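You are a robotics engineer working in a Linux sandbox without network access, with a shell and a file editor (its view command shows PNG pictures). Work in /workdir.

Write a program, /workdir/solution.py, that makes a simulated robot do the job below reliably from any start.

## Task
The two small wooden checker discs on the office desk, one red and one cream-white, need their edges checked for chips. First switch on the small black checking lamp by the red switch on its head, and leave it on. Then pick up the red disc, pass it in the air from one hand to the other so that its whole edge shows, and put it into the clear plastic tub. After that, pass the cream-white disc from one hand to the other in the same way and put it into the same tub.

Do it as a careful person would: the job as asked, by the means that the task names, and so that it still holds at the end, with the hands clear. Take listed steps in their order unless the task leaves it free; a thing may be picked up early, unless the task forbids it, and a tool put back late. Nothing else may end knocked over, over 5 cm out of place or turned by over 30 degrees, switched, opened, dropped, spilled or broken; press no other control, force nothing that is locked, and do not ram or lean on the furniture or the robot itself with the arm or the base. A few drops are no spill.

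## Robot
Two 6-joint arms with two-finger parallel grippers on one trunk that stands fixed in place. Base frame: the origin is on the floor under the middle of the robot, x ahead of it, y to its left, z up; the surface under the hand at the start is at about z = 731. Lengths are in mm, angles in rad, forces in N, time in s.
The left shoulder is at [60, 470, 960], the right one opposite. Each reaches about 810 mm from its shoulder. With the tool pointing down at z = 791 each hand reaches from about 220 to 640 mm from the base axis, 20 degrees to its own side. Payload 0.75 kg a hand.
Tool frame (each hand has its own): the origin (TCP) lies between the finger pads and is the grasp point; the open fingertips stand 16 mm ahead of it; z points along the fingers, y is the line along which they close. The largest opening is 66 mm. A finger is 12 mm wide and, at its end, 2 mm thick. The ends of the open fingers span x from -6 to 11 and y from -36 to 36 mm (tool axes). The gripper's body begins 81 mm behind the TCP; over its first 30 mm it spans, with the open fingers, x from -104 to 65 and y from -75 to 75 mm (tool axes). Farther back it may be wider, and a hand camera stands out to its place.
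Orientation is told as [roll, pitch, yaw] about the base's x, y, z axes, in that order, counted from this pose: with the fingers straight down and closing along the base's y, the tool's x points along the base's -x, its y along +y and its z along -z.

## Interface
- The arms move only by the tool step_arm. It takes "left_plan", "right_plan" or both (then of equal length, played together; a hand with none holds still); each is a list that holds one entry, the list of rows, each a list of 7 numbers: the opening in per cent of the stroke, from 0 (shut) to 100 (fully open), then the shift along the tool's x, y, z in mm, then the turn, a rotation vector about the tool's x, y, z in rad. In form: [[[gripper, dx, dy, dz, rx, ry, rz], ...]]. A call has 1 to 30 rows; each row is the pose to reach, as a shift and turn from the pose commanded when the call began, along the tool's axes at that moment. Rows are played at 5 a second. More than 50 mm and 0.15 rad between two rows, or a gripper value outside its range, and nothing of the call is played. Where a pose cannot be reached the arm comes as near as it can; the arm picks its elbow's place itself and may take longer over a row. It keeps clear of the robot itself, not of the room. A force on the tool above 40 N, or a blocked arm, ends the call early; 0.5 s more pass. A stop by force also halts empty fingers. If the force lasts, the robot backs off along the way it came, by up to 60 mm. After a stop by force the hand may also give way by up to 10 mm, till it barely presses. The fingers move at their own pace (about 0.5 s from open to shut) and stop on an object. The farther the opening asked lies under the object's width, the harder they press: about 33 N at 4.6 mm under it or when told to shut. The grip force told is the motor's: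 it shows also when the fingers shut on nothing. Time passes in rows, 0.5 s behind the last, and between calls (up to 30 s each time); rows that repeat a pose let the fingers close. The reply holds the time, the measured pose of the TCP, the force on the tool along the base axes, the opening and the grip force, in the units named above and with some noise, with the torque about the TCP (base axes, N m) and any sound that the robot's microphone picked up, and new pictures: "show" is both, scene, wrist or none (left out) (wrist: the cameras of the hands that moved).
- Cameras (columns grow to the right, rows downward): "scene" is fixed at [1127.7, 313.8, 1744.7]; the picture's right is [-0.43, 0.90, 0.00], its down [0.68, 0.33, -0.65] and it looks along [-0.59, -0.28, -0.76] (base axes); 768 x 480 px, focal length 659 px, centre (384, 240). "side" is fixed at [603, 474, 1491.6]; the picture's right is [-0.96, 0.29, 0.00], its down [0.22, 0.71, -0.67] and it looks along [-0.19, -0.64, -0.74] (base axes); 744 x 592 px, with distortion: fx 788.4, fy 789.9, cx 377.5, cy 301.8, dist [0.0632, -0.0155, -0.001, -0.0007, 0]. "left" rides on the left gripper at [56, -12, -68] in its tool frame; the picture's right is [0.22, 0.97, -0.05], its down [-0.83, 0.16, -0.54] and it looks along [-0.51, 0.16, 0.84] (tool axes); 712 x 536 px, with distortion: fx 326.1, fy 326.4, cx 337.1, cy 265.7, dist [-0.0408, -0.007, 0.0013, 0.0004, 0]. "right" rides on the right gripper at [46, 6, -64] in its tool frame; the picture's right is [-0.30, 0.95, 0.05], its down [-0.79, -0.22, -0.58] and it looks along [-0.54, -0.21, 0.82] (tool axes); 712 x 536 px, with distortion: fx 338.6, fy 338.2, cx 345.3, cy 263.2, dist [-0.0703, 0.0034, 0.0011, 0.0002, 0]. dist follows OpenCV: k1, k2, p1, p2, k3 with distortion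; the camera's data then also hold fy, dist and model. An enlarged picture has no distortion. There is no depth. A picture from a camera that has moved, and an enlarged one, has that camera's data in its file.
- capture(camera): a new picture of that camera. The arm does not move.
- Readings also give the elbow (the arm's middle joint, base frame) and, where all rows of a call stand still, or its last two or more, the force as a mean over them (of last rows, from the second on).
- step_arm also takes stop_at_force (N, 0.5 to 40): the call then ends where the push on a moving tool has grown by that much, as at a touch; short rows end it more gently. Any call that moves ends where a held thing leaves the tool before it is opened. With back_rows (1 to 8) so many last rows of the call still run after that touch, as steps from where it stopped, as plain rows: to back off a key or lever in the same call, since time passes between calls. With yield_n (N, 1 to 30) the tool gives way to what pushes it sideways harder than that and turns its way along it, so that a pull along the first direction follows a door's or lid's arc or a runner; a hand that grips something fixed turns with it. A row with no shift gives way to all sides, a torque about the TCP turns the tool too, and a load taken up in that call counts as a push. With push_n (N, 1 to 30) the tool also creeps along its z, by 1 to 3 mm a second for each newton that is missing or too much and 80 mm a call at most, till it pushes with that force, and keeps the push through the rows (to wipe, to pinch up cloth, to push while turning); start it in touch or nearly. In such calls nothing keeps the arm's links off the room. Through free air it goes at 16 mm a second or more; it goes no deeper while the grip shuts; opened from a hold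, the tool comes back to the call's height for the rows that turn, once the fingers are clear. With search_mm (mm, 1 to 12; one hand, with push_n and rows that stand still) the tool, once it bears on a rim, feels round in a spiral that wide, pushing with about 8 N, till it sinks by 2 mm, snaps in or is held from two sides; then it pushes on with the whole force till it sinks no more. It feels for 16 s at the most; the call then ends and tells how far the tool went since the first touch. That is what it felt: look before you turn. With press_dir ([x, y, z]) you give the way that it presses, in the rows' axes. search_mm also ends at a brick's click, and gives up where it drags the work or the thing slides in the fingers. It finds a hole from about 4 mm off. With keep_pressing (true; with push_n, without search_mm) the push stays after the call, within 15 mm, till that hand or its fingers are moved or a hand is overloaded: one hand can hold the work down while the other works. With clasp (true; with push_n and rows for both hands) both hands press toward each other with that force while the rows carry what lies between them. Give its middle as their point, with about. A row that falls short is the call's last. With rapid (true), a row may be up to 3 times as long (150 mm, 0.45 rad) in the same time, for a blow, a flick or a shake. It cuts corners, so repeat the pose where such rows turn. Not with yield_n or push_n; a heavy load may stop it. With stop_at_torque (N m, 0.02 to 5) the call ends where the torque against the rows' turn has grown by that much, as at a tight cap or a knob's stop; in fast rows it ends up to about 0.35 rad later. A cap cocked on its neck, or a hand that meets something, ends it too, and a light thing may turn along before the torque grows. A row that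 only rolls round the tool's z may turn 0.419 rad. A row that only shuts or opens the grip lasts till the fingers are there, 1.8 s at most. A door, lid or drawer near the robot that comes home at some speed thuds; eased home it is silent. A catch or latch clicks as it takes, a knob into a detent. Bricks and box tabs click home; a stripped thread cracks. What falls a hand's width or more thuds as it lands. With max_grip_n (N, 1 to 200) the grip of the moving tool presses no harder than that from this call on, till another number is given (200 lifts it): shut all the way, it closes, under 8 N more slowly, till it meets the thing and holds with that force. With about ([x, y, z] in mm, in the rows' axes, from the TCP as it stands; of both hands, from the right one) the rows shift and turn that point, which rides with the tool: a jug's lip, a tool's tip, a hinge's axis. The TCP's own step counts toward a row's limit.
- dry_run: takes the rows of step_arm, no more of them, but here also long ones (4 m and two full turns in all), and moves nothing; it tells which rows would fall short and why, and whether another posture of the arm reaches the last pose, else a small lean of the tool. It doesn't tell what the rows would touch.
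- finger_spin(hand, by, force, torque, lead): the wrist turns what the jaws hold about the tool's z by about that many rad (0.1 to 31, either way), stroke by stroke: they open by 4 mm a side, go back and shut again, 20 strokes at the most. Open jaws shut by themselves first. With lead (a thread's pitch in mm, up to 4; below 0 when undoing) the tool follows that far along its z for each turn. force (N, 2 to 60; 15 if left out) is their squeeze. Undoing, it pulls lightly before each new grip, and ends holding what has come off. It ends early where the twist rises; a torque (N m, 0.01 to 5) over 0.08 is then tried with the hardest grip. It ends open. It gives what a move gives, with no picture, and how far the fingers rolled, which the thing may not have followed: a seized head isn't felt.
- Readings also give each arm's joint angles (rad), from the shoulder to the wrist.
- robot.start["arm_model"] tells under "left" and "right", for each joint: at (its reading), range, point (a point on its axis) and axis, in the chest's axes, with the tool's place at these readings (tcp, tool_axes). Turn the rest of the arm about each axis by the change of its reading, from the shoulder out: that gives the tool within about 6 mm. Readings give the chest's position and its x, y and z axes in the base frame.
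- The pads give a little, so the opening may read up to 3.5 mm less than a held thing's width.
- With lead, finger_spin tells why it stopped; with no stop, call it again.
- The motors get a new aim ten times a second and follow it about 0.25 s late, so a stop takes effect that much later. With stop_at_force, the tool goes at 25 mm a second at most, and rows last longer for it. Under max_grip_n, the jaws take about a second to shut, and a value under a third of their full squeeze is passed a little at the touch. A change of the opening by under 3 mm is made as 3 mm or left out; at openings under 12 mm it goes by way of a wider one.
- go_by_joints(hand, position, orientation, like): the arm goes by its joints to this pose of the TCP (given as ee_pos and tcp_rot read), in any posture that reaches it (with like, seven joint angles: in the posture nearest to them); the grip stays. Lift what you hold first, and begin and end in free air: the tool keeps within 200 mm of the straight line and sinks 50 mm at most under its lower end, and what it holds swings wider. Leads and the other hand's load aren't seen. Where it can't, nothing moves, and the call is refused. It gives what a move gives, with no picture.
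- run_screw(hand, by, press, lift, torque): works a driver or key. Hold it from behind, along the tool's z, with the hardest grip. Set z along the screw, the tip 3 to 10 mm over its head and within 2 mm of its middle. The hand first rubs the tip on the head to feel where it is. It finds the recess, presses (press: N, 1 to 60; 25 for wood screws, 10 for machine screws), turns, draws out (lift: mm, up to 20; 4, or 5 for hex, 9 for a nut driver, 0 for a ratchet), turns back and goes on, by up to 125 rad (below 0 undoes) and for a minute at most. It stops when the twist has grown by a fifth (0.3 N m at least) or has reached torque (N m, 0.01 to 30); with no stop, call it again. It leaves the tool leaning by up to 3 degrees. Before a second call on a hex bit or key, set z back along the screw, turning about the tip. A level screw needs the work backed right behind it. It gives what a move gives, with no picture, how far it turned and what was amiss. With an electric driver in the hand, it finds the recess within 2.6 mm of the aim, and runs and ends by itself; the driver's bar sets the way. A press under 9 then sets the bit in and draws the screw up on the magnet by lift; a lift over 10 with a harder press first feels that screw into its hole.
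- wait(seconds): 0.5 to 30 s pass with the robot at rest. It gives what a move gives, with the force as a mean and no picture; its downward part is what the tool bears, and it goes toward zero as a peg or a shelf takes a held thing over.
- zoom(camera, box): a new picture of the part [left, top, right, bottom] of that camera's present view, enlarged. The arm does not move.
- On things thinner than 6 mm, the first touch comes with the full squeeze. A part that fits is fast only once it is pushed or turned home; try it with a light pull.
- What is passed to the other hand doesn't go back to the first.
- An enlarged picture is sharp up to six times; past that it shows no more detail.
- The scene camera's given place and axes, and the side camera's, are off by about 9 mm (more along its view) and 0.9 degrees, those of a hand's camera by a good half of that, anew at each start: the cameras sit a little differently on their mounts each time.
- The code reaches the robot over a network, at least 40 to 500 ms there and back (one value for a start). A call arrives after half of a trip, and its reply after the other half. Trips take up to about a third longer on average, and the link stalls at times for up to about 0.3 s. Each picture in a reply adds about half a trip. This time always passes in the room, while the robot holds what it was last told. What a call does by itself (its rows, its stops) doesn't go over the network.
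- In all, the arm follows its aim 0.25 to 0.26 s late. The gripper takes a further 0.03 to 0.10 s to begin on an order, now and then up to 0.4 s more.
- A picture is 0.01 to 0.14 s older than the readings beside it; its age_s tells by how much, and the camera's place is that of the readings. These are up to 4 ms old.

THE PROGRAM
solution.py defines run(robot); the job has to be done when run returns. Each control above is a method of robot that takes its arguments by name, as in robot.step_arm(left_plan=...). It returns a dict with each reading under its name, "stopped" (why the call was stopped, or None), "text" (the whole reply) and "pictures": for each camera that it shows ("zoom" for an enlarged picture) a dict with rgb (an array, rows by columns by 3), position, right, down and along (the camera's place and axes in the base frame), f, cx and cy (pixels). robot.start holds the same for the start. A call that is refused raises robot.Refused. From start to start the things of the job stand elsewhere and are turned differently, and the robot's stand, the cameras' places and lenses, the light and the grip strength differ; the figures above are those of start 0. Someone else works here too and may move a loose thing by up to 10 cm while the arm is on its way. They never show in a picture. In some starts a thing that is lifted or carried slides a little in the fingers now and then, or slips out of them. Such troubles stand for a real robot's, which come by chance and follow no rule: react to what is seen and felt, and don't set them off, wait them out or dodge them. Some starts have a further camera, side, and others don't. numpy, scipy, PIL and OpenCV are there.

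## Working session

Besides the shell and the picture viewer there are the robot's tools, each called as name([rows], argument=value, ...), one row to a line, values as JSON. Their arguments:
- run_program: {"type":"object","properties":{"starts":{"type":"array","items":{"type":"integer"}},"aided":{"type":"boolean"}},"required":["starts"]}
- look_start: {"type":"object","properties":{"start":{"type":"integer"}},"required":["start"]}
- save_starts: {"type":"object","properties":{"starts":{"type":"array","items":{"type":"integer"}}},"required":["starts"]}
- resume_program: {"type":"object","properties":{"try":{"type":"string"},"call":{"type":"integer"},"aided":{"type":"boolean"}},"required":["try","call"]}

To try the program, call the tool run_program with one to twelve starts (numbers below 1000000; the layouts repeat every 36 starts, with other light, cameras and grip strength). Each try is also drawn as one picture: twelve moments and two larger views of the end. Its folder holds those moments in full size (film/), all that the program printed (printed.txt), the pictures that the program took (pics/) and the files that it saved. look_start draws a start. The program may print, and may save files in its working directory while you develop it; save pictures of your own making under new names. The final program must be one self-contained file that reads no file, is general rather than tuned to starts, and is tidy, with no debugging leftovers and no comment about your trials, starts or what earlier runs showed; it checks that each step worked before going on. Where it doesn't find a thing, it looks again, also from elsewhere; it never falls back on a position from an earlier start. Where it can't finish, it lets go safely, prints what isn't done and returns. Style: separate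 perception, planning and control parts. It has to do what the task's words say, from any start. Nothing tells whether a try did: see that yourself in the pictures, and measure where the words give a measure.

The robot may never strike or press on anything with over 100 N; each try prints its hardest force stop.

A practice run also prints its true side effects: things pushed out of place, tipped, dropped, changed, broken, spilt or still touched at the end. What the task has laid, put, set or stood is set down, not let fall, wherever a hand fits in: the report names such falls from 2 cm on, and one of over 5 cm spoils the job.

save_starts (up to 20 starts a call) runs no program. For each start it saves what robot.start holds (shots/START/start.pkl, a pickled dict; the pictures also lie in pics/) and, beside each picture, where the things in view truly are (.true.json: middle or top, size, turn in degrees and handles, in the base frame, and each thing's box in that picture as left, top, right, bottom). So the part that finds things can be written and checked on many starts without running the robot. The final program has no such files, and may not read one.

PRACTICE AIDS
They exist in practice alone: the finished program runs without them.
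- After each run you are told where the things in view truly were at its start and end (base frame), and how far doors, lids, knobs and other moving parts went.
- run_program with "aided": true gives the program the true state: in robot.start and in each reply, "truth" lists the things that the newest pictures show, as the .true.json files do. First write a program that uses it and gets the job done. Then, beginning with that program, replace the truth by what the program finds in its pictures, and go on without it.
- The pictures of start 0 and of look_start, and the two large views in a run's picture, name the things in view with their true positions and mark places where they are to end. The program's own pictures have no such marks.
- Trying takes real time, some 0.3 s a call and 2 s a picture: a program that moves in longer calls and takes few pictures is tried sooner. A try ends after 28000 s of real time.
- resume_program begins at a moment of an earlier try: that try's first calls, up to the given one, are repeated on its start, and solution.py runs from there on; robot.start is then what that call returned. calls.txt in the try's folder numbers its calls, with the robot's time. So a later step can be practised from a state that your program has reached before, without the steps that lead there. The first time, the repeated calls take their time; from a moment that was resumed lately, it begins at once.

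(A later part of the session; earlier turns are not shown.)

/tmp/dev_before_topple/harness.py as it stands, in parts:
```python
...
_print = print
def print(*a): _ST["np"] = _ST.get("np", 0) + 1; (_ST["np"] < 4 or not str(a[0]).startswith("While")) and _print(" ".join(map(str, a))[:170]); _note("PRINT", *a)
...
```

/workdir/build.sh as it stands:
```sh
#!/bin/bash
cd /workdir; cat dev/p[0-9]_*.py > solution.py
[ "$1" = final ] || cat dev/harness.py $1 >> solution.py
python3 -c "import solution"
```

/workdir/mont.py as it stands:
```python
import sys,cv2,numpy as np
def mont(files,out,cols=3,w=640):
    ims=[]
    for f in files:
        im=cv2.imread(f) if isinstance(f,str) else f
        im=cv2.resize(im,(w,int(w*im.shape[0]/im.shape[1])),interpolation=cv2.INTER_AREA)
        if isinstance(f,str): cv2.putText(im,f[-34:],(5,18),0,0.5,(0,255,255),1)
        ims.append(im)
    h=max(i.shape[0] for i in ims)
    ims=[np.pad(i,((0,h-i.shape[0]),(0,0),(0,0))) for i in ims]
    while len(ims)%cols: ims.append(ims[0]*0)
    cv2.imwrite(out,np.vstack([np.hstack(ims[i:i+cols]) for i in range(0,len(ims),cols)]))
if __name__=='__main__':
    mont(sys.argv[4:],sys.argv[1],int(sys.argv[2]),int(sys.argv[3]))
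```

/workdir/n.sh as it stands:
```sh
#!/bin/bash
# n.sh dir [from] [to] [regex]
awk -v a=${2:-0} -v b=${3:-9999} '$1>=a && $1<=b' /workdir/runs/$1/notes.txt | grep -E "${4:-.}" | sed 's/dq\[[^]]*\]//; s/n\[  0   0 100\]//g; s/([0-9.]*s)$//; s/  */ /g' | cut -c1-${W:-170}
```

```bash
cd /workdir && cat dev/p3_planning.py
```

```text
# ======================================================================================
# Planning: free ways
# ======================================================================================

def finger_points(gap):
    sections = np.array([finger_section(gap, side, depth) for side in (1, -1) for depth in np.linspace(0, 95, 24)])
    return np.vstack([sections.reshape(-1, 3), sections[:, 1::2].mean(axis=1)])


def hand_spheres(model, gap, load=None):
    """Spheres that cover a hand and the disc it holds, in the tool's frame."""
    parts = [(finger_points(gap), 0), ([model.mount.position], 16),
             (corners((-14, 14), np.linspace(-60, 60, 7), [-96]), 21),
             ([(-80, 0, -125), (-45, 0, -130)], 30), (corners([0], [0], (-130, -165, -200)), 36)]
    if load:
        parts.append((load.points(16), 0))
    return Spheres(np.vstack([centres for centres, _ in parts]),
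                   np.concatenate([np.full(len(centres), radius) for centres, radius in parts]))


def bearing(hand, point):
    return heading(point - SHOULDER[hand])


def strain(joints):
    """A cost that grows as the joints near their limits, and as the elbow or the wrist gets straight."""
    room = np.r_[np.minimum(joints - JOINT_MIN, JOINT_MAX - joints), abs(joints[4])]
    return float(np.clip(1 - room / [0.2, 0.1, 0.5, 1.2, 0.2, 0.8, 0.25], 0, 1) @ [1, 1, 3, 1, 1, 1, 2.5])


class Workspace:
    """One arm among the obstacles it has to keep clear of; only its fingers may go down to the height support_z."""

    MARGIN = 30.0

    def __init__(self, model, gap, obstacles, load=None, support_z=-np.inf):
        self.model, self.hand, self.obstacles, self.support_z = model, model.hand, obstacles, support_z
        self.hand_spheres = hand_spheres(model, gap, load)

    def tip(self, joints):
        return self.model.tool(joints).place(FINGERTIP)

    def body(self, joints):
        elbow, wrist, tool = self.model.links(joints)
        return Spheres(np.vstack([tool.place(self.hand_spheres.centres), np.linspace(wrist, elbow, 7)]),
                       np.r_[self.hand_spheres.radii, np.full(7, 40)])

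    def clearance(self, joints):
        body = self.body(joints)
        over_support = (body.centres[:, 2] - body.radii)[body.radii > 0].min() - self.support_z
        return min(over_support, *((obstacle.distance(body.centres) - body.radii).min() for obstacle in self.obstacles))

    def with_tip_at(self, joints, point):
        """The posture with the same wrist joints that has the fingertips there, or as near as it can."""
        joints = joints.copy()
        for _ in range(12):
            tip = self.tip(joints)
            if np.linalg.norm(point - tip) < 0.1:
                break
            slopes = np.array([self.tip(joints + 1e-4 * step) - tip for step in np.eye(6)[:3]]) * 1e4
            change = np.linalg.solve(slopes @ slopes.T + 30 * np.eye(3), slopes @ (point - tip))
            joints[:3] += change / max(1, np.abs(change).max() / 0.3)
            joints[2] = max(joints[2], JOINT_MIN[2] - 0.05)
        return joints

    def shifted(self, joints, shift):
        """The posture that has the fingertips shifted by this much, with the hand turned as little as can be."""
        goal = self.model.joints(self.model.tool(joints).shifted(shift), joints)
        if goal is None or np.abs(goal - joints).max() > 1.0:
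            return self.with_tip_at(joints, self.tip(joints) + shift)
        return goal

    def way_out(self, joints):
        """A posture away from what the hand is close to: back along its fingers or up, whichever leaves more room."""
        ways = unit(np.linspace(-self.model.tool(joints).axes[:, 2], UP, 3))
        return max((self.shifted(joints, 70 * way) for way in ways),
                   key=lambda goal: min(map(self.clearance, np.linspace(joints, goal, 9)[1:])))

    def line(self, start, goal):
        """Postures that lead the fingertips straight from one posture to another; None if that can't be done."""
        first, last = self.tip(start), self.tip(goal)
        count = 2 + int(max(np.linalg.norm(last - first) / 15, np.abs(goal - start).max() / 0.12))
        points = np.linspace(first, last, count)
        path = np.array([self.with_tip_at(*step) for step in zip(np.linspace(start, goal, count), points)])
        on_line = all(np.linalg.norm(self.tip(joints) - point) < 3 for joints, point in zip(path, points))
        return list(path) if on_line and all(allowed(joints, 0.05) for joints in path[1:]) else None

    @staticmethod
    def swing(start, goal):
        """Postures that turn each joint evenly from one posture to another."""
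        return list(np.linspace(start, goal, 2 + int(np.abs(goal - start).max() / 0.05)))

    def hop(self, start, path):
        """Postures that cover the path's first bit with shoulder and elbow first both rising, then both sinking.

        The rest of the path is given with them.
        """
        count = 1 + len(list(itertools.takewhile(lambda joints: abs(joints[1] - start[1]) < 0.08, path[1:4])))
        goal = path[count - 1]
        raised = np.r_[start[0], np.minimum(start, goal)[1:3] - 0.012, start[3:]]
        if min(map(self.clearance, np.linspace(start, raised, 8))) < min(self.clearance(start) - 5, 5):
            raise StepFailed(f"no room over the {self.hand} hand")
        return [raised, goal], path[count:]

    def route(self, start, goal, lowest=0.0):
        """A free path between two postures that, if it can, travels no lower than the given height."""
        ends = (self.tip(start), self.tip(goal))
        base, rises = min(end[2] for end in ends), np.array([0, 35, 70, 130, 200, 270])
        heights = [*(max(lowest, base) + rises), *(z for z in base + rises[::-1] if z < lowest)]
        best, best_lack = None, self.MARGIN - 5
        for height, leeway in itertools.product(heights, (0, 50, 130, 250)):
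            stops = [self._above(joints, height, leeway) for joints in (start, goal)]
            if all(allowed(stop, 0.05) or (stop == start).all() for stop in stops):
                legs = [self.line(*leg) or self.swing(*leg) for leg in zip([start, *stops], [*stops, goal])]
                path = [start] + [joints for leg in legs for joints in leg[1:]]
                lack = self._lack_of_room(path)
                if lack <= 0:
                    return path
                if lack < best_lack - 2:
                    best, best_lack = path, lack
        if best is None:
            raise StepFailed(f"no free way for the {self.hand} hand")
        return best

    def _above(self, joints, height, leeway):
        """The posture raised to this height, and drawn by up to the leeway toward an easy reach."""
        tip, outward = self.tip(joints), level(arm_links(self.hand, joints)[1] - SHOULDER[self.hand])
        draw_in = np.clip(np.linalg.norm(outward) - 250, -leeway, leeway)
        return self.with_tip_at(joints, tip - draw_in * unit(level(tip - SHOULDER[self.hand]))
                                + UP * max(0, height - tip[2]))

    def _lack_of_room(self, path):
        """By how much the path falls short of the margin, which near its ends is only what those have."""
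        room = np.array([self.clearance(joints) for joints in path])
        gone = np.r_[0, np.linalg.norm(np.diff([self.tip(joints) for joints in path], axis=0), axis=1).cumsum()]
        if room.min() < min(room[0] - 2, room[-1] - 2, 5):
            return np.inf
        wanted = np.minimum(self.MARGIN, np.minimum(room[0] + 0.15 * gone, room[-1] + 0.15 * (gone[-1] - gone)) - 3)
        return (wanted - room).max()


# ======================================================================================
# Planning: postures for each step
# ======================================================================================

def cheapest(options):
    """The plan of the cheapest (cost, plan) pair; None if there is none."""
    return min(options, key=lambda option: option[0], default=(0, None))[1]


def crowding(room, wanted):
    """A cost for having less room than wanted."""
    return 10 * max(0.0, 1 - room / wanted) ** 2


def chain(model, tools, near=np.zeros(6)):
    """Postures for these tool poses, each close to the one before; None if there are none such."""
    postures = []
    for tool in tools:
        near = model.joints(tool, near)
        if near is None or (postures and np.abs(near - postures[-1]).max() > 1.2):
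            return None
        postures.append(near)
    return postures


def parked_posture(model):
    inward = -0.45 * np.sign(SHOULDER[model.hand][1])
    tip = SHOULDER[model.hand] + about_z(inward) @ [245, 0, 70]
    return model.joints(tool_with_tip_at(tip, tool_axes(inward, 0.3)))


Viewpoint = namedtuple("Viewpoint", "back side height roll aim", defaults=(0.0, 0.3))


def viewing_posture(space, target, viewpoint):
    """A posture in which the hand's camera sees the target past the fingers, close to the wished viewpoint.

    That tells how far the camera stands back toward the shoulder, aside and above, how it is rolled about
    its line of sight, and the angle between that line and the fingers.
    """
    radial = about_z(bearing(space.hand, target))
    for higher, farther in itertools.product((0, 50, 100, 150), (0, 30, -60, *range(60, 600, 40))):
        eye = target + radial @ [-viewpoint.back - farther, viewpoint.side, viewpoint.height + higher]
        sight = unit(target - eye)
        under = unit(np.cross(radial[:, 1], sight))
        axes = np.c_[under, np.cross(sight, under), sight] @ about_z(viewpoint.roll) @ about_y(viewpoint.aim)
        joints = space.model.joints(Pose(eye - axes @ space.model.mount.position, axes))
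        if joints is not None and strain(joints) < 2 and space.clearance(joints) > space.MARGIN:
            return joints
    return None


Flip = namedtuple("Flip", "hand axes postures")


def flip_tools(lamp, axes):
    """Tool poses to flip the lever with shut fingers: standing off, under the lever, and having raised it."""
    fingers = finger_points(0.0)
    tool = tool_with_tip_at(lamp.lever.pose.place([24, 0, -3.5]) + 6 * unit(level(axes[:, 2])), axes)

    def beneath(angle, room):
        lever = Lamp(lamp.position, lamp.facing, angle).lever
        rises = np.arange(-30, 45, 0.5)
        return tool.shifted(UP * next((rise for rise in rises
                                       if lever.distance(tool.place(fingers) + UP * rise).min() < room), 0))

    under = beneath(Lamp.OFF, 7.0)
    return [under.shifted(-55 * axes[:, 2]), under, beneath(Lamp.ON, 0.5)]


def plan_flip(spaces, lamp):
    """Which hand flips the lever, and from which side."""
    options = []
    for swing, tilt in itertools.product(np.radians(np.arange(-75, 76, 15)), np.radians([88, 80, 72, 64])):
        axes = tool_axes(lamp.facing + np.pi + swing, tilt)
        tools = flip_tools(lamp, axes)
        for space in spaces:
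            postures = chain(space.model, tools)
            if postures:
                room = min(space.clearance(joints) for joints in postures)
                cost = strain(postures[1]) + crowding(room, 14) + abs(swing) + 4 * abs(tilt - np.radians(88))
                if room > 5:
                    options.append((cost, Flip(space.hand, axes, postures)))
    return cheapest(options)


def grasp_gap(disc):
    return 2 * disc.radius + 18


def grasp_tools(disc, axes, depth=3.3):
    """Tool poses over and round a disc; the fingertips' lowest corners end this far below its middle."""
    rise = TIP_HALF_WIDTH * abs(axes[2, 0]) - depth
    tool = tool_with_tip_at(disc.position + rise * UP + 4 * level(axes[:, 2]), axes)
    return [tool.shifted(-40 * axes[:, 2]), tool]


def plan_grasp(space, disc, near):
    """Postures over and round a disc, to take it by its edge across a level diameter; None if the hand can't."""
    outward = bearing(space.hand, disc.position)
    if abs(disc.normal[2]) > 0.98:
        swings = np.radians(np.arange(-165, 166, 15))
    else:
        swings = [heading(side * disc.normal @ about_z(outward)) for side in (1, -1)]
    options = []
    for swing, tilt in itertools.product(swings, np.radians(np.arange(10, 46, 5))):
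        postures = chain(space.model, grasp_tools(disc, tool_axes(outward + swing, tilt)))
        if postures:
            room = min(space.clearance(joints) for joints in postures)
            cost = (max(map(strain, postures)) + crowding(room, 20) + abs(swing) + 4 * abs(tilt - np.radians(30))
                    + 0.2 * np.abs(postures[0] - near).sum())
            if room > 2:
                options.append((cost, postures))
    return cheapest(options)


def plan_shove(space, disc, near, toward):
    """Postures that shove a disc toward a point with one open finger: over it, round it, along, and off it."""
    way = level(toward - disc.position)
    options = []
    for slant, side, tilt, length in itertools.product(np.radians(np.arange(-75, 76, 15)), (1, -1),
                                                       np.radians([0, 15, 30, 42]), (100, 60, 35)):
        shift = about_z(slant) @ unit(way) * min(length, np.linalg.norm(way) + 9)
        axes = tool_axes(heading(shift) + side * np.pi / 2, tilt)
        over, around = grasp_tools(disc, axes, 2.5)
        along = [around.shifted(share * shift) for share in np.linspace(0, 1, 5)]
        postures = chain(space.model, [over, *along, over.shifted(shift - 6 * unit(shift))])
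        if postures:
            room = min(space.clearance(joints) for joints in postures)
            cost = (max(map(strain, postures)) + crowding(room, 20) + abs(tilt - 0.4) - shift @ unit(way) / 25
                    + 0.2 * np.abs(postures[0] - near).sum())
            if room > 3:
                options.append((cost, postures))
    return cheapest(options)


Handover = namedtuple("Handover", "giving taking side")
PINCH_GAP = 36.0


def pinch_tools(giving_tool, load, side, standoffs):
    """Poses, this far back, from which the other hand pinches the faces of the disc that this tool holds."""
    inward = unit(np.cross(load.normal, [0, 1, 0]))
    axes = np.c_[np.cross(side * load.normal, inward), side * load.normal, inward]
    return [giving_tool @ tool_with_tip_at(load.position + (3.0 - back) * inward, axes) for back in standoffs]


def plan_handover(giver, taker, load, above):
    """Where and how the hands meet, as near as can be to the given point."""
    across = heading(SHOULDER[taker.hand] - SHOULDER[giver.hand])
    places = corners(np.arange(300, 601, 30), np.arange(-270, 271, 30), [above[2]])
    options = []
    for place in sorted(places, key=lambda p: np.linalg.norm(p - above)):
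        detour = np.linalg.norm(place - above) / 40
        if options and detour > min(cost for cost, _ in options):
            break
        for swing, tilt, side in itertools.product((0, 0.3, -0.3, 0.6, -0.6), np.radians([45, 60, 75]), (1, -1)):
            axes = tool_axes(across + swing, tilt)
            tool = Pose(place - axes @ load.position, axes)
            giving, taking = giver.model.joints(tool), chain(taker.model, pinch_tools(tool, load, side, (75, 0)))
            if giving is not None and taking:
                room = min(giver.clearance(giving), *(taker.clearance(joints) for joints in taking))
                cost = detour + strain(giving) + strain(taking[1]) + crowding(room, 40) + abs(tilt - np.radians(60))
                if room > 15:
                    options.append((cost + 0.5 * abs(swing), Handover(giving, taking[0], side)))
    return cheapest(options)


def grip_width(load):
    """How wide a held disc is between the fingers."""
    return Disc.THICKNESS if abs(load.normal[1]) > 0.7 else 2 * load.radius


def release_gap(load):
    return grip_width(load) + 8


def lowered_tool(load, axes, place, z):
    """The tool pose that holds the disc over the place, with its lowest point at this height."""
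    return Pose(level(place - axes @ load.position) + (z - (load.points(16) @ axes[2]).min()) * UP, axes)


def fall_cost(drop):
    return drop / 6 + (drop / 11) ** 2


def room_in_tub(space, tub, start, goal):
    """The hand's least distance from the tub's wall between two postures."""
    hand = space.hand_spheres
    passing = np.vstack([space.model.tool(joints).place(hand.centres) for joints in np.linspace(start, goal, 11)])
    return (tub.distance(passing).reshape(-1, len(hand.radii)) - hand.radii).min()


def plan_release(space, tub, contents, load):
    """Postures over the tub and in it that set the held disc down as low as can be; None if the hand can't.

    Between them, shoulder and elbow turn the same way.
    """
    azimuth, shoulder = bearing(space.hand, tub.position), SHOULDER[space.hand] + space.model.shift

    def way_in(swing, tilt, roll, outward, aside, drop, lean):
        place = tub.position + about_z(azimuth) @ [outward, aside, 0]
        inside = lowered_tool(load, tool_axes(azimuth + swing, tilt, roll), place, tub.floor_z + drop)
        over = lowered_tool(load, tool_axes(azimuth + swing, tilt - lean, roll), place, tub.rim()[0, 2] + 14)
        low, high = (tool.place([0, 0, -WRIST_TO_TCP]) - shoulder for tool in (inside, over))
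        reach = np.sqrt(max(1.01 * low @ low - high[2] ** 2, 0))
        return [over.shifted(reach * unit(level(low)) - level(high)), inside]

    def cost(values):
        postures = chain(space.model, way_in(*values))
        if postures is None:
            return 1000 - 100 * values[1]
        lowered = space.model.tool(postures[1]).place(space.hand_spheres.centres)
        beside = min((other.distance(lowered).min() for other in contents), default=np.inf)
        wall, around = room_in_tub(space, tub, *postures), min(map(space.clearance, postures))
        return (fall_cost(values[5]) + np.hypot(*values[3:5]) / 15
                + 2 * crowding(wall, 6) + crowding(beside, 4) + crowding(around, 15)
                + 0.3 * max(map(strain, postures)) + np.ptp(postures, axis=0).max())

    for drops in ((2.5, 36), (30, 75)):
        bounds = [(-0.6, 0.6), (0, 0.9 + drops[1] / 150), (-2.9, 2.9), (-25, 28), (-25, 25), drops, (-0.15, 0.45)]
        best = differential_evolution(cost, bounds, popsize=10, maxiter=70, tol=0, seed=0, polish=False)
        if best.fun < 25 + fall_cost(best.x[5]):
            return chain(space.model, way_in(*best.x))
    return None


def plan_lay_flat(space, tub, inside, over):
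    """A posture with the opened fingertips swung aside, which tips a disc over that stands on edge between them.

    None if the tub has no room for that.
    """
    tool, tip = space.model.tool(inside), space.tip(inside)
    options = []
    for side, pivot_distance in itertools.product((1, -1), (40, 55, 80, 150, 1000)):
        shift = 15 * side * unit(level(tool.axes[:, 1]))
        axes = turn(np.cross(tool.axes[:, 2], shift) / pivot_distance) @ tool.axes
        postures = chain(space.model, [tool, tool_with_tip_at(tip + shift, axes)], inside)
        if postures:
            aside = postures[1]
            room = min(space.clearance(aside) / 3, *(room_in_tub(space, tub, aside, end) for end in (inside, over)))
            off_middle = np.linalg.norm(level(tip + 1.4 * shift - tub.position))
            if room > 2:
                options.append((crowding(room, 6) + off_middle / 10 + np.abs(aside - inside).max(), aside))
    return cheapest(options)


def plan_peek(space, joints, target):
    """A posture drawn back on the level from this one, just so far that the camera sees the target well."""
    backward = -unit(level(space.model.camera(joints).axes[:, 2]))
    options = []
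    for length in range(0, 101, 10):
        posture = space.shifted(joints, length * backward)
        off_view = np.arccos(unit(space.model.camera(posture).local(target))[2])
        options.append((max(off_view, 0.4) + length / 500 + crowding(space.clearance(posture), 20), posture))
    return cheapest(options)


def plan_set_down(space, load, place):
    """Postures over and at a place on the desk that lay the held disc down there; None if the hand can't."""
    axes = tool_axes(bearing(space.hand, place), np.radians(30), abs(load.normal[1]))
    tool = lowered_tool(load, axes, place, place[2] + 4)
    return chain(space.model, [tool.shifted(-50 * axes[:, 2]), tool])
```

```bash
cd /workdir && cat dev/p4_control.py
```

```text
# ======================================================================================
# Control
# ======================================================================================

class Refused(StepFailed):
    """A move was not begun."""


class Stopped(StepFailed):
    """A move ended early."""


def read_tool(reply, hand):
    axes = Rotation.from_euler("xyz", reply[f"{hand}_tcp_rot"]).as_matrix() @ POINTING_DOWN
    return Pose(reply[f"{hand}_ee_pos"], axes)


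def read_joints(reply, hand):
    """The six joints' readings, refined by the tool's pose, which is told more finely."""
    tool, coarse = read_tool(reply, hand), np.delete(reply[f"{hand}_joint angles"], 2)

    def misfit(joints):
        error = tool.inverse() @ ideal_tool(hand, joints)
        return np.r_[error.position / 0.03, turn_vector(error.axes) / 0.0005]

    return robust_fit(misfit, coarse, coarse, np.full(6, 0.01), (1e6, 1e6))


def friction_band(joints):
    """Middle and half width of the range in which a joint's command may lead it without moving it."""
    upper_reach = (about_y(joints[1]) @ UPPER_ARM)[0]
    load = (25 * upper_reach + 13.4 * FOREARM * np.sin(joints[1] + joints[2])) / 1000
    middle = np.array([0, -4.15 - 2.7 * load, -4.25, 0, 0, 0])
    half_width = np.array([2.2, 8.85 + 1.3 * abs(load), 7.25, 2.5, 2.7, 2.0])
    return middle / 1000, half_width / 1000


class Arm:
    """Drives one arm by joint postures, making up for the sag and the friction of its joints."""

    FAST, STEADY, GENTLE = 34.0, 18.0, 7.0
    LEVERAGE = np.array([600, 600, 450, 150, 200, 60])
    HARDEST_WRIST_LEAD = 0.08
    PAD_GIVE = 1.5

    def __init__(self, robot, hand, calibration):
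        self.robot, self.hand, self.calibration = robot, hand, calibration
        self._read(robot.start)
        self.commanded, self.opening = self.joints, self.gap
        self.load = self.last_held = None

    @property
    def model(self):
        return self.calibration.models[self.hand]

    @property
    def tool(self):
        return self.model.tool(self.joints)

    @property
    def held(self):
        """The disc in the fingers, in the base frame; load is the same in the tool's frame."""
        return self.load.at(self.tool @ self.load.pose)

    def miss(self, goal):
        """How far the fingertips are from where this posture has them."""
        tips = corners([FINGERTIP[0]], (-20, 20), [FINGERTIP[2]])
        return np.linalg.norm(self.tool.place(tips) - self.model.tool(goal).place(tips), axis=1).max()

    def take_command(self):
        """Command the present pose outright, as all later moves count from the pose commanded before."""
        command = self.joints + friction_band(self.joints)[0]
        tool = ideal_tool(self.hand, command)
        self._call("go_by_joints", command, hand=self.hand, position=tool.position.tolist(),
                   orientation=Rotation.from_matrix(tool.axes @ POINTING_DOWN).as_euler("xyz").tolist(),
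                   like=np.insert(command, 2, 0).tolist())

    def follow(self, path, pace):
        """Move through the postures, by at most pace mm in a row."""
        self._play(self._commands(path, pace))

    def settle(self, goal, tolerance, tries=4):
        """Correct the command until the arm is at the goal, without bearing hard on what stops it."""
        for _ in range(tries):
            if self.miss(goal) < tolerance:
                break
            error, lead = goal - self.joints, self.commanded - self.joints
            middle, half_width = friction_band(goal)
            needed = middle + 0.8 * np.sign(error) * half_width
            lead = np.where((error * (lead - needed) > 0) | (np.arange(6) > 2), lead, needed)
            bound = half_width + [0.008, 0.008, 0.008, 0.016, 0.016, 0.016]
            lead = np.clip(lead, middle - bound, middle + bound)
            self._play([np.where(np.abs(error) * self.LEVERAGE > tolerance / 3, goal + lead, self.commanded)] * 2)
        return self.miss(goal)

    def pry_up(self, height):
        """Raise the fingertips against a lever until it clicks, they are at this height, or they press too hard.

        Only the wrist moves, because the friction of the big joints would count toward the force limit.
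        """
        for _ in range(14):
            missing = height - self.tool.place(FINGERTIP)[2]
            if missing < 1.5 or np.linalg.norm((self.commanded - self.joints)[3:5]) > self.HARDEST_WRIST_LEAD:
                return
            _, wrist, tool = arm_links(self.hand, self.commanded)
            axes = turn(unit(np.cross(tool.axes[:, 2], UP)) * min(missing, 8) / WRIST_TO_TCP) @ tool.axes
            command = min(ideal_joints(self.hand, Pose(wrist + WRIST_TO_TCP * axes[:, 2], axes)),
                          key=lambda joints: np.abs(joints - self.commanded).sum())
            reply = self._play([(self.commanded + command) / 2, command, command])
            if "click" in str(reply.get("heard")):
                return

    def set_opening(self, gap):
        """Move the fingers, and wait for them; a stop halts them, but also relaxes the arm for a second go."""
        self.opening = float(np.clip(gap, 0, FULL_GAP))
        try:
            self._play([self.commanded] * 5)
        except Stopped:
            self._play([self.commanded] * 5)

    def grip(self, disc):
        """Shut the fingers on the disc; if they miss it, they open again."""
        held, opening = self.tool.inverse() @ disc.pose, self.opening
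        load = disc.at(held.shifted([0, -held.position[1], 0]))
        with suppress(Stopped):
            self.set_opening(0)
        if abs(self.gap + self.PAD_GIVE - grip_width(load)) > 4:
            self.set_opening(opening)
            raise StepFailed(f"the {self.hand} hand missed the {disc.colour} disc")
        self.load = load

    def let_go(self, gap):
        self.last_held, self.load = self.held, None
        self.set_opening(gap)

    def view(self):
        reply = self._play([self.commanded], show="wrist")
        return self.calibration.place(View(reply["pictures"][self.hand], self.hand, self.joints, self.gap))

    def update(self):
        self._play([self.commanded])

    def _commands(self, path, pace):
        """One command for each row, with a soft start and end; each leads its posture by the joints' friction."""
        path = np.array([self.joints, *path])
        gone = np.r_[0, np.cumsum([max(self._stride(a, b), 200 * np.abs(b - a).max(), 1e-6)
                                   for a, b in zip(path, path[1:])])]
        count = int(gone[-1] / pace) + 3
        speeds = np.minimum(np.minimum(np.arange(1, count + 1), np.arange(count, 0, -1)), 3)
        marks = gone[-1] * speeds.cumsum() / speeds.sum()
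        resting = np.ptp(path, axis=0) * self.LEVERAGE < 0.3
        lead = np.where(resting, friction_band(self.joints)[0], self.commanded - self.joints)
        commands, previous = [], self.joints
        for joints in np.transpose([np.interp(marks, gone, column) for column in path.T]):
            middle, half_width = friction_band(joints)
            moving = np.abs(joints - previous) * self.LEVERAGE > 0.3
            lead = np.where(moving, middle + np.sign(joints - previous) * half_width, lead)
            previous = np.where(moving, joints, previous)
            commands.append(joints + lead)
        return commands + commands[-1:]

    def _stride(self, first, second):
        """The tool's way between two postures; a turn counts as the shift that takes as long."""
        step = ideal_tool(self.hand, first).inverse() @ ideal_tool(self.hand, second)
        return max(np.linalg.norm(step.position), 310 * np.linalg.norm(turn_vector(step.axes)))

    def _play(self, commands, **options):
        steps = [self.commanded]
        for command in commands:
            steps += list(np.linspace(steps[-1], command, int(self._stride(steps[-1], command) / 43) + 2)[1:])
        for first in range(1, len(steps), 30):
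            batch = steps[first:first + 30]
            origin = ideal_tool(self.hand, self.commanded).inverse()
            moves = [origin @ ideal_tool(self.hand, joints) for joints in batch]
            rows = [np.r_[100 * self.opening / FULL_GAP, move.position, turn_vector(move.axes)].tolist()
                    for move in moves]
            reply = self._call("step_arm", batch[-1], **{f"{self.hand}_plan": [rows]}, **options)
        return reply

    def _call(self, control, command, **arguments):
        try:
            reply = getattr(self.robot, control)(**arguments)
        except self.robot.Refused as refusal:
            raise Refused(f"the {self.hand} arm refused a move: {refusal}") from refusal
        self._read(reply)
        stopped = reply["stopped"] or (self._astray(command) and f"the {self.hand} arm did not get where it was sent")
        self.commanded = self.joints if stopped else command
        if stopped and control == "step_arm":
            with suppress(Refused, Stopped):
                self.take_command()
        if self.load and self.gap < 2.5:
            self.let_go(0)
            raise StepFailed(f"the {self.last_held.colour} disc slipped from the {self.hand} hand")
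        if stopped:
            raise Stopped(stopped)
        return reply

    def _astray(self, command):
        """Whether the arm is much farther from its command than sag and friction explain."""
        middle, half_width = friction_band(self.joints)
        lead = np.clip(command - self.joints, middle - half_width, middle + half_width)
        return self._stride(self.joints + lead, command) > 55

    def _read(self, reply):
        self.joints = read_joints(reply, self.hand)
        self.gap = min(reply[f"{self.hand}_finger_gap"], FULL_GAP)


class Station:
    """Both arms together with what is known of the things round them; moves them without collisions."""

    TRAVEL_HEIGHT = 205.0
    STRETCHED_ELBOW = 1.25

    def __init__(self, robot):
        self.robot = robot
        self.calibration = Calibration({hand: read_tool(robot.start, hand).inverse()
                                        @ given_pose(robot.start["pictures"][hand]) for hand in HANDS})
        self.arms = {hand: Arm(robot, hand, self.calibration) for hand in HANDS}
        self.things = {}

    @property
    def desk_z(self):
        return self.calibration.desk_z

    def free_spot(self, hand):
        """A place on the bare desk that this hand reaches with ease."""
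        spot = self.calibration.bare_desk()
        outward = level(spot - SHOULDER[hand])
        return spot - unit(outward) * max(0.0, np.linalg.norm(outward) - 670)

    def space(self, hand, gap=None, at=None, alone=False):
        """A hand's workspace; the thing that it works at, and with alone the other arm, are no obstacles."""
        arm, other = self.arms[hand], self.arms[OTHER[hand]]
        obstacles = [*TRUNK, *(thing for name, thing in self.things.items() if name not in (at, "lamp"))]
        lamp, support_z = self.things.get("lamp"), -np.inf
        if lamp is None:
            obstacles.append(Level(self.desk_z + Lamp.PIVOT_HEIGHT + 20))
        elif at in COLOURS:
            support_z = self.things[at].points()[:, 2].min()
            obstacles += [part for part in (*lamp.parts, lamp.lever) if part.points()[:, 2].max() > support_z + 8]
        else:
            obstacles += [Level(self.desk_z), *(lamp.parts if at == "lamp" else [lamp])]
        if not alone:
            obstacles.append(Workspace(other.model, other.gap, [], other.load).body(other.joints))
        return Workspace(arm.model, max(arm.gap, arm.opening) if gap is None else gap, obstacles, arm.load, support_z)

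    def follow(self, hand, path, pace=Arm.GENTLE):
        """Move through the postures.

        At a long reach, the friction of a shoulder and an elbow that turn against each other passes for a push.
        A move that is stopped there goes on in hops.
        """
        arm, stops = self.arms[hand], 0
        while path:
            try:
                if not stops or arm.joints[2] > self.STRETCHED_ELBOW:
                    return arm.follow(path, pace)
                postures, rest = self.space(hand).hop(arm.joints, path)
                for joints in postures:
                    arm.follow([joints], min(pace, Arm.STEADY / stops))
                path = rest
            except Stopped:
                stops += 1
                if stops > 4 or arm.joints[2] > self.STRETCHED_ELBOW:
                    raise
                path = path[np.argmin([arm.miss(joints) for joints in path]):]

    def travel(self, hand, goal, height=None):
        """Go to a posture; unless a height over the desk is given, long ways lead over all that stands on it."""
        arm, space = self.arms[hand], self.space(hand)
        if height is None:
            way = np.linalg.norm(level(space.tip(goal) - space.tip(arm.joints)))
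            height = self.TRAVEL_HEIGHT if way > 150 else 0.0
        self.follow(hand, space.route(arm.joints, goal, self.desk_z + height), Arm.STEADY if arm.load else Arm.FAST)
        if arm.miss(goal) > 4:
            with suppress(Refused):
                arm.take_command()
            self.glide(hand, goal)

    def glide(self, hand, goal, pace=Arm.GENTLE):
        """Go straight to a posture close by."""
        self.follow(hand, self.space(hand).line(self.arms[hand].joints, goal) or [goal], pace)

    def descend(self, hand, goal):
        """Go to a posture just over a surface; fingers that meet the surface sooner are eased off it."""
        arm, space = self.arms[hand], self.space(hand)
        self.glide(hand, goal)
        arm.settle(goal, 1.2, tries=2)
        short = (space.tip(arm.joints) - space.tip(goal))[2]
        if short > 0.9:
            self.glide(hand, space.with_tip_at(goal, space.tip(goal) + short * UP))

    def draw_back(self, hand, length, rise=0.0):
        """Pull the hand back along its fingers, and up."""
        arm = self.arms[hand]
        goal = self.space(hand).shifted(arm.joints, rise * UP - length * arm.tool.axes[:, 2])
        self.glide(hand, goal, 1.5 * Arm.GENTLE)

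    def back_off(self, hand):
        """Take the hand away from whatever it is close to."""
        space, joints = self.space(hand), self.arms[hand].joints
        if space.clearance(joints) < 20:
            self.glide(hand, space.way_out(joints))

    def park(self, hand):
        goal = parked_posture(self.arms[hand].model)
        if self.arms[hand].miss(goal) > 40:
            self.travel(hand, goal)

    def look(self, hand, target, viewpoint):
        """Views of the target from about this viewpoint: one, or none if the hand can't get there."""
        arm, goal = self.arms[hand], viewing_posture(self.space(hand), target, viewpoint)
        if goal is None:
            return []
        if not arm.load:
            arm.opening = FULL_GAP
        self.travel(hand, goal)
        return [arm.view()]

    def overviews(self, fresh=True):
        """Views of the fixed cameras, new or from the start."""
        cameras = [name for name in self.robot.start["pictures"] if name not in HANDS]
        return [View((self.robot.capture(camera=name) if fresh else self.robot.start)["pictures"][name])
                for name in cameras]
```

```bash
cd /workdir && grep -n -i -E "stop|did not" runs/028_start28829/calls.txt | cut -c1-220 | head; W=190 ./n.sh 028_start28829 62 90 . | head -70; grep -n -i -E "stop" runs/028_start36034/calls.txt | cut -c1-220 | head -3
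```

```text
 63 150.4 #55 fit_held_disc 0.99 red [ 8. 0. 13.5] r15.3 n[-56 1 -83] 
 64 153.2 follow left miss 2.1 d[-0.6 2. 0.1] tip[420.2 -92.7 83.4] F[-14 15 7]
 68 157.9 settle left miss 1.6 d[-0.5 1.4 -0.4] tip[420.2 -93.3 82.9] F[-11 11 5]
 70 160.9 set_opening left 0.0 -> 8.4
 71 162.8 set_opening right 48.6 -> 48.4
 72 165.6 follow right miss 1.4 d[-0.9 -0.8 -0.5] tip[ 419.4 -149.2 121.6] F[ 12 7 -11]
 72 165.6 > recheck_load left
 74 167.7 #56 fit_held_disc 0.96 red [ 3.9 0.5 13.2] r15.3 n[ 0 100 2] 
 74 167.7 > put_in_tub left
 76 172.2 PRINT While passing the red disc over and into the tub: the right arm did not get where it was sent
 76 172.2 > recover
 77 174.2 set_opening right 66.0 -> 65.6
 78 176.0 set_opening left 0.0 -> 8.4
 78 176.0 > move_disc red
 78 176.0 > put_in_tub left
 79 179.4 follow right miss 1.6 d[-1.2 -0.5 -0.9] tip[ 279.3 -364. 295.8] F[-7 -2 -8]
 79 179.4 > get_over_tub left
 79 179.4 #57 plan_release q[35 68 31 2 58 7] 
 79 179.4 #58 plan_peek [0.6 1. 0.8 0. 0.9 0.1] 
 81 197.5 follow left miss 0.7 d[ 0.4 0.1 -0.5] tip[613.4 71.1 94.1] F[-23 17 1]
 81 197.5 > recheck_tub left
 82 198.5 #59 fit_held_disc 0.97 red [ 4.3 0.6 18. ] r15.3 n[ 0 100 2] 
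 82 198.5 #60 fit_tub 1.00 tub [608.9 81.4 733.3] s1.004 
 83 200.9 follow left miss 1.6 d[-0.7 1.4 -0.4] tip[630.3 67.1 98.6] F[-31 21 0]
 84 204.3 follow left miss 3.6 d[-2.6 0.6 -2.4] tip[607.1 80.6 34.9] F[12 -7 5]
 85 206.3 set_opening left 17.0 -> 17.2
 85 206.3 #61 plan_lay_flat [ 0.7 1.2 0.5 -0.2 1.1 0.3] 
 86 209.5 follow left miss 1.5 d[-0.8 0.8 -0.8] tip[616.9 93.4 36.4] F[-21 17 3]
 87 211.5 !! stopped in row 7 (left hand): the force on the tool passed its limit at 40 N (the readings are from after the stop); the commanded pose is now the measured one | 
 89 213.8 !! stopped in row 3 (left hand): the force on the tool passed its limit at 40 N (the readings are from after the stop); the commanded pose is now the measured one | 
```

```bash
cd /workdir && cat dev/harness.py && cat dev/lib.py
```

```text
# ---------------- development harness (not part of the final program) ----------------
import pickle as _pickle, traceback as _tb, time as _time, copy as _copy, sys as _sys
np.set_printoptions(precision=1, suppress=True, linewidth=220)
_LOG, _NOTES, _ST = [], [], {"call": 0, "clock": 0, "truth": None}
def _note(*a): _NOTES.append("%3d %5.1f " % (_ST["call"], _ST["clock"]) + " ".join(str(x) for x in a))
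def _plain(x):
    if isinstance(x, View):
        d = {k: v for k, v in x.__dict__.items() if k not in ("_features",)}
        return ("@", "View", _plain(d))
    if isinstance(x, tuple) and hasattr(x, "_fields"): return ("@t", type(x).__name__, [_plain(v) for v in x])
    if isinstance(x, (list, tuple, type({}.values()))): return [_plain(v) for v in x]
    if isinstance(x, dict): return {k: _plain(v) for k, v in x.items()}
    if callable(x): return None
    if type(x).__name__ in globals() and hasattr(x, "__dict__"): return ("@", type(x).__name__, _plain(x.__dict__))
    return x
def _short(x):
    if hasattr(x, "giving"): return "%s %s" % (np.degrees(x.giving).astype(int), np.degrees(x.taking).astype(int))
    if isinstance(x, list) and x and isinstance(x[0], np.ndarray) and len(x) > 1: return "q%s" % np.round(np.degrees(x[1])).astype(int)
    if isinstance(x, list): return "[" + ", ".join(_short(v) for v in x[:3]) + "]"
    if isinstance(x, Sighting): return "%.2f %s" % (x.score, _short(x.thing))
    if isinstance(x, Disc): return "%s %s r%.1f n%s" % (x.colour, x.position, x.radius, np.round(100 * x.pose.axes[:, 2]).astype(int))
    if isinstance(x, Tub): return "tub %s s%.3f" % (x.position, x.scale)
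    if isinstance(x, Lamp): return "lamp %s f%.1f a%.1f" % (x.position, np.degrees(x.facing), np.degrees(x.lever_angle))
    if hasattr(x, "_fields") and hasattr(x, "axes"):
        return "%s az%.0f tilt%.0f yz%.2f q%s" % (getattr(x, "hand", ""), np.degrees(heading(x.axes[:, 2])), np.degrees(np.arccos(-x.axes[2, 2])), x.axes[2, 1], np.round(np.degrees(x.postures[1])).astype(int))
    if isinstance(x, Pose): return "%s az%.0f tilt%.0f xz%.2f yz%.2f" % (x.position, np.degrees(heading(x.axes[:, 2])), np.degrees(np.arccos(-x.axes[2, 2])), x.axes[2, 0], x.axes[2, 1])
    if isinstance(x, float): return "%.2f" % x
    return str(x)[:150].replace("\n", " ")
def _spy(name, quiet=False):
    f = globals()[name]
    def g(*a, **k):
        depth = _ST.get("depth", 0); _ST["depth"] = depth + 1; t = _time.process_time()
        try: r = f(*a, **k)
        finally: _ST["depth"] = depth
        if depth == 0:
            _LOG.append((name, _ST["call"], _plain(a), _plain(k), _plain(r), _ST["truth"]))
            if not quiet or r: _note("  #%d" % (len(_LOG) - 1), name, _short(r), "(%.1fs)" % (_time.process_time() - t))
        return r
    globals()[name] = g
    for k, v in FINDERS.items():
        if v is f: FINDERS[k] = g
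for _n in list(globals()):
    if _n.startswith(("find_", "fit_", "plan_")) and _n not in ("find_edges", "fit_outlines"): _spy(_n, _n.startswith("find_"))
def _trace(cls, name, after=None):
    f = getattr(cls, name)
    def g(self, *a, **k):
        if after is None: _note(">", name, *[x for x in a if isinstance(x, str)])
        r = f(self, *a, **k)
        if after: _note("  " + name, after(self, r, *a, **k))
        return r
    setattr(cls, name, g)
for _c in [c for n, c in globals().items() if n in ("Job", "Scout", "Hands", "Handling")]:
    for _n, _f in list(vars(_c).items()):
        if callable(_f) and not _n.startswith("__") and _n not in ("_sightings", "_places_to_look", "_fit_load", "_recognise"): _trace(_c, _n)
def _err(s, goal): return "%s miss %.1f d%s dq%s tip%s" % (s.hand, s.miss(goal), s.tool.place(FINGERTIP) - s.model.tool(goal).place(FINGERTIP), 1000 * (s.joints - goal), s.tool.place(FINGERTIP) - s.calibration.desk_z * UP) + " F%s" % _ST.get(s.hand)
_trace(Arm, "follow", lambda s, r, path, *a, **k: _err(s, path[-1]))
_trace(Arm, "settle", lambda s, r, goal, *a, **k: _err(s, goal))
_trace(Arm, "set_opening", lambda s, r, g, *a, **k: "%s %.1f -> %.1f" % (s.hand, g, s.gap))
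_trace(Calibration, "survey", lambda s, r, v, m: (_LOG.append(("survey", _ST["call"], _plain([v, m, s.models]), {}, r, _ST["truth"])), "#%d %s desk %.1f" % (len(_LOG) - 1, r, s.desk_z))[1])
_pry = Arm.pry_up
def _pry2(s, h):
    _ST["pry"] = (s, h)
    try: return _pry(s, h)
    finally: _ST["pry"] = None
Arm.pry_up = _pry2
_call0 = Arm._call
def _call1(s, *a, **k):
    r = _call0(s, *a, **k)
    if _ST.get("pry"): _note("  pry %.1f" % (s.tool.place(FINGERTIP)[2] - _ST["pry"][1]), s.tool.place(FINGERTIP)[:2], 1000 * (s.commanded - s.joints), _ST[s.hand], {k: v for k, v in r.items() if "sound" in k or "hear" in k})
    return r
Arm._call = _call1
class _Robot:
    def __init__(s, r): s.r, s.start, s.Refused = r, r.start, r.Refused
    def __getattr__(s, name):
        def g(**k):
            r = getattr(s.r, name)(**k); _ST["call"] += 1; _ST["clock"] = r.get("clock", _ST["clock"])
            if r.get("pictures"):
                _ST["truth"] = r.get("truth")
                for o in r.get("truth") or []:
                    if o["name"] == "checker" or "tub" in o["name"]:
                        p = np.array(o["centre"]); seen = _ST.setdefault("seen", [])
                        if all(np.linalg.norm(p - q) > 2.5 for q in seen): seen.append(p); _note("TRUE", o["name"][-7:], p)
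            for h in HANDS:
                if h + "_contact_force" in r: _ST[h] = np.round(r[h + "_contact_force"]).astype(int)
            head = r["text"].split("clock:")[0].strip()
            if r["stopped"] or (head not in _ST.setdefault("heads", set()) and not _ST["heads"].add(head) and len(head) > 25): _note("!!", r["stopped"], "|", head[:400].replace("\n", " "))
            return r
        return g
_print = print
def print(*a): _ST["np"] = _ST.get("np", 0) + 1; (_ST["np"] < 4 or not str(a[0]).startswith("While")) and _print(" ".join(map(str, a))[:170]); _note("PRINT", *a)
_run = run
def run(robot):
    try: _run(_Robot(robot))
    except Exception:
        print(_tb.format_exc()[-250:]); _note(_tb.format_exc()[-600:])
    open("notes.txt", "w").write("\n".join(_NOTES) + "\n"); _pickle.dump(_LOG, open("log.pkl", "wb"))
    print("calls", _ST["call"], "clock", _ST["clock"])
import pickle,json,time,sys,os
sys.path.insert(0,'/workdir')
from mont import mont
for f in sorted(os.listdir('/workdir/dev')):
    if f[0]=='p' and f[1].isdigit():exec(compile(open(f'/workdir/dev/{f}').read(),f,'exec'))
np.set_printoptions(precision=2,suppress=True,linewidth=200)
def rd(r,h): return Pose(r[h+'_ee_pos'],Rotation.from_euler('xyz',r[h+'_tcp_rot']).as_matrix()@POINTING_DOWN)
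def load004(st):
    log=pickle.load(open(f'runs/004_start{st}/log.pkl','rb'));s=log[0][1]
    mounts={h:rd(s,h).inverse()@given_pose(s['pictures'][h]) for h in HANDS}
    V={h:[] for h in HANDS}
    for tag,r in log:
        if tag=='view':
            for h in r['pictures']:
                q=np.delete(r[h+'_joint angles'],2)
                q2=min(ideal_joints(h,rd(r,h)),key=lambda a:np.abs(a-q).sum())
                V[h].append(View(r['pictures'][h],h,q2,66))
    mid=np.mean([o['centre'] for o in s['truth'] if o['name']=='checker'],0)
    c=Calibration(mounts);fn=f'/tmp/cal{st}.pkl'
    if not os.path.exists(fn):
        c.survey([V[h][i] for h in HANDS for i in range(2,18,2)],mid);pickle.dump(([c.models[h].errors for h in HANDS],c.desk_z),open(fn,'wb'))
    e,c.desk_z=pickle.load(open(fn,'rb'))
    for h,x in zip(HANDS,e):c.models[h]=c.models[h].with_errors(x)
    for h in HANDS:
        for v in V[h]:c.place(v)
    return s,c,V
def true_lamp(T):
    o=[o for o in T if 'switch' in o['name']][0]
    return Lamp(o['pivot'],heading(o['axis'])+np.pi/2,np.radians(o['now']))
def draw(v,bodies,k=1,im=None,col=(0,255,0),gamma=1):
    if im is None: im=cv2.resize(((v.rgb[...,::-1]/255.)**gamma*255).astype('u1'),None,fx=k,fy=k,interpolation=cv2.INTER_CUBIC)
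    for b in bodies:
        p=((v.project(b)+.5)*k-.5)
        if len(b)==8:
            for i in range(8):
                for j in(1,2,4):
                    if not i&j:
                        l=(v.project(np.linspace(b[i],b[i|j],12))+.5)*k-.5
                        cv2.polylines(im,[(l*8).astype('i4')],False,col,1,cv2.LINE_AA,3)
        else: cv2.polylines(im,[cv2.convexHull((p*8).astype('i4'))],True,col,1,cv2.LINE_AA,3)
    return im
def crop(v,im,pt,mm,k=1,out=400):
    c=(v.project(np.asarray(pt))+.5)*k-.5;r=max(4,int(mm*v.pixels_per_mm(pt)*k))
    return cv2.resize(cv2.getRectSubPix(im,(min(2*r,3000),)*2,tuple(map(float,c))),(out,out),interpolation=cv2.INTER_AREA)
def revive(x):
    if isinstance(x,tuple) and len(x)==3 and isinstance(x[0],str) and x[0]=='@':
        o=object.__new__(globals()[x[1]]);o.__dict__.update(revive(x[2]))
        if x[1]=='View':o._features={}
        if x[1]=='Tub':o=Tub(o.position,o.scale)
        if x[1]=='Lamp':o=Lamp(o.position,o.facing,o.lever_angle)
        return o
    if isinstance(x,tuple) and len(x)==3 and isinstance(x[0],str) and x[0]=='@t':
        try:return globals()[x[1]](*revive(x[2]))
        except Exception:return revive(x[2])
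    if isinstance(x,(list,tuple)):return [revive(v) for v in x]
    if isinstance(x,dict):return {k:revive(v) for k,v in x.items()}
    return x
import glob
def loadlog(pat):
    return revive(pickle.load(open(sorted(glob.glob(f'/workdir/runs/{pat}/log.pkl'))[-1],'rb')))
```

```bash
cd /workdir && sed -n 70,82p runs/028_start28829/calls.txt | cut -c1-400; grep -n -E "^ *(5[5-9]|6[0-9]|7[0-9]) " runs/028_start28829/notes.txt | cut -c1-330; ls runs/028_start28829 runs/028_start28829/film; grep -l "did not get where" runs/02*/notes.txt
```

```text
70 160.9 s step_arm
71 162.8 s step_arm
72 165.6 s step_arm
73 166.6 s step_arm
74 167.7 s step_arm
75 171.1 s step_arm
76 172.2 s go_by_joints
77 174.2 s step_arm
78 176.0 s step_arm
79 179.4 s step_arm
80 192.5 s step_arm
81 197.5 s step_arm
82 198.5 s step_arm
109: 56 134.7   follow right miss 1.7 d[ 0.5 -0.2  1.5] dq[ 0.3 -5.2  1.5 -1.4  4.1  1.6] tip[420.5 -87.6  87.8] F[-12  -4   6]
110: 58 142.5   follow left miss 1.6 d[-0.2  1.5  0.1] dq[-2.1 -3.4  4.3 -4.6 -0.4 -5.9] tip[419.8 -23.1 115.1] F[-12  12   5]
111: 58 142.5 > recheck_load right
112: 60 144.6   #54 fit_held_disc 0.93 red [ 8.6  0.1 13.7] r15.3 n[-62   0 -78] (0.6s)
113: 61 148.3   follow left miss 1.4 d[ 0.3  0.6 -1.1] dq[-0.9  0.5 -1.3 -8.6  2.8  0.9] tip[421.  -68.2  91.9] F[-13  12   7]
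114: 61 148.3   settle left miss 1.4 d[ 0.3  0.6 -1.1] dq[-0.9  0.5 -1.3 -8.6  2.8  0.9] tip[421.  -68.2  91.9] F[-13  12   7]
115: 61 148.3 > recheck_load right
116: 63 150.4   #55 fit_held_disc 0.99 red [ 8.   0.  13.5] r15.3 n[-56   1 -83] (0.0s)
117: 64 153.2   follow left miss 2.1 d[-0.6  2.   0.1] dq[-2.2 -5.1  7.7 -5.3 -2.5 -1.4] tip[420.2 -92.7  83.4] F[-14  15   7]
118: 68 157.9   settle left miss 1.6 d[-0.5  1.4 -0.4] dq[ 0.2 -5.1 11.   6.9  4.  -9.2] tip[420.2 -93.3  82.9] F[-11  11   5]
119: 70 160.9   set_opening left 0.0 -> 8.4
120: 71 162.8   set_opening right 48.6 -> 48.4
121: 72 165.6   follow right miss 1.4 d[-0.9 -0.8 -0.5] dq[-1.1 -0.6  2.7 -2.4 -1.4 -4.5] tip[ 419.4 -149.2  121.6] F[ 12   7 -11]
122: 72 165.6 > recheck_load left
123: 74 167.7   #56 fit_held_disc 0.96 red [ 3.9  0.5 13.2] r15.3 n[  0 100   2] (0.0s)
124: 74 167.7 > put_in_tub left
125: 76 172.2 PRINT While passing the red disc over and into the tub: the right arm did not get where it was sent
126: 76 172.2 > recover
127: 77 174.2   set_opening right 66.0 -> 65.6
128: 78 176.0   set_opening left 0.0 -> 8.4
129: 78 176.0 > move_disc red
130: 78 176.0 > put_in_tub left
131: 79 179.4   follow right miss 1.6 d[-1.2 -0.5 -0.9] dq[ 3.4 -2.4  3.9 -4.   1.5  2.9] tip[ 279.3 -364.   295.8] F[-7 -2 -8]
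132: 79 179.4 > get_over_tub left
133: 79 179.4   #57 plan_release q[35 68 31  2 58  7] (6.2s)
134: 79 179.4   #58 plan_peek [0.6 1.  0.8 0.  0.9 0.1] (0.0s)
runs/028_start28829:
calls.txt
film
film.png
log.pkl
notes.txt
pics
printed.txt
solution.py

runs/028_start28829/film:
00_0s.png
01_19s.png
02_41s.png
03_81s.png
04_99s.png
05_118s.png
06_142s.png
07_167s.png
08_204s.png
09_257s.png
10_308s.png
11_346s.png
runs/028_start28829/notes.txt
```

```bash
cd /workdir && grep -n "plan_handover" runs/028_start28829/notes.txt | cut -c1-200; cat > dev/x5.py <<'EOF'

def run(robot):
    print(robot.start["text"][:160]); _print(robot.start["text"][:900])
EOF
./build.sh dev/x5.py
```

```text
108: 54 125.2   #53 plan_handover [ 28  36 106 -89 -50  45] [ 39  41  91 -79 -45 -34] (0.1s)
171:106 250.2   #68 plan_handover [ 28  36 106 -89 -50  44] [ 40  39  88 -89 -41 -22] (0.1s)
```

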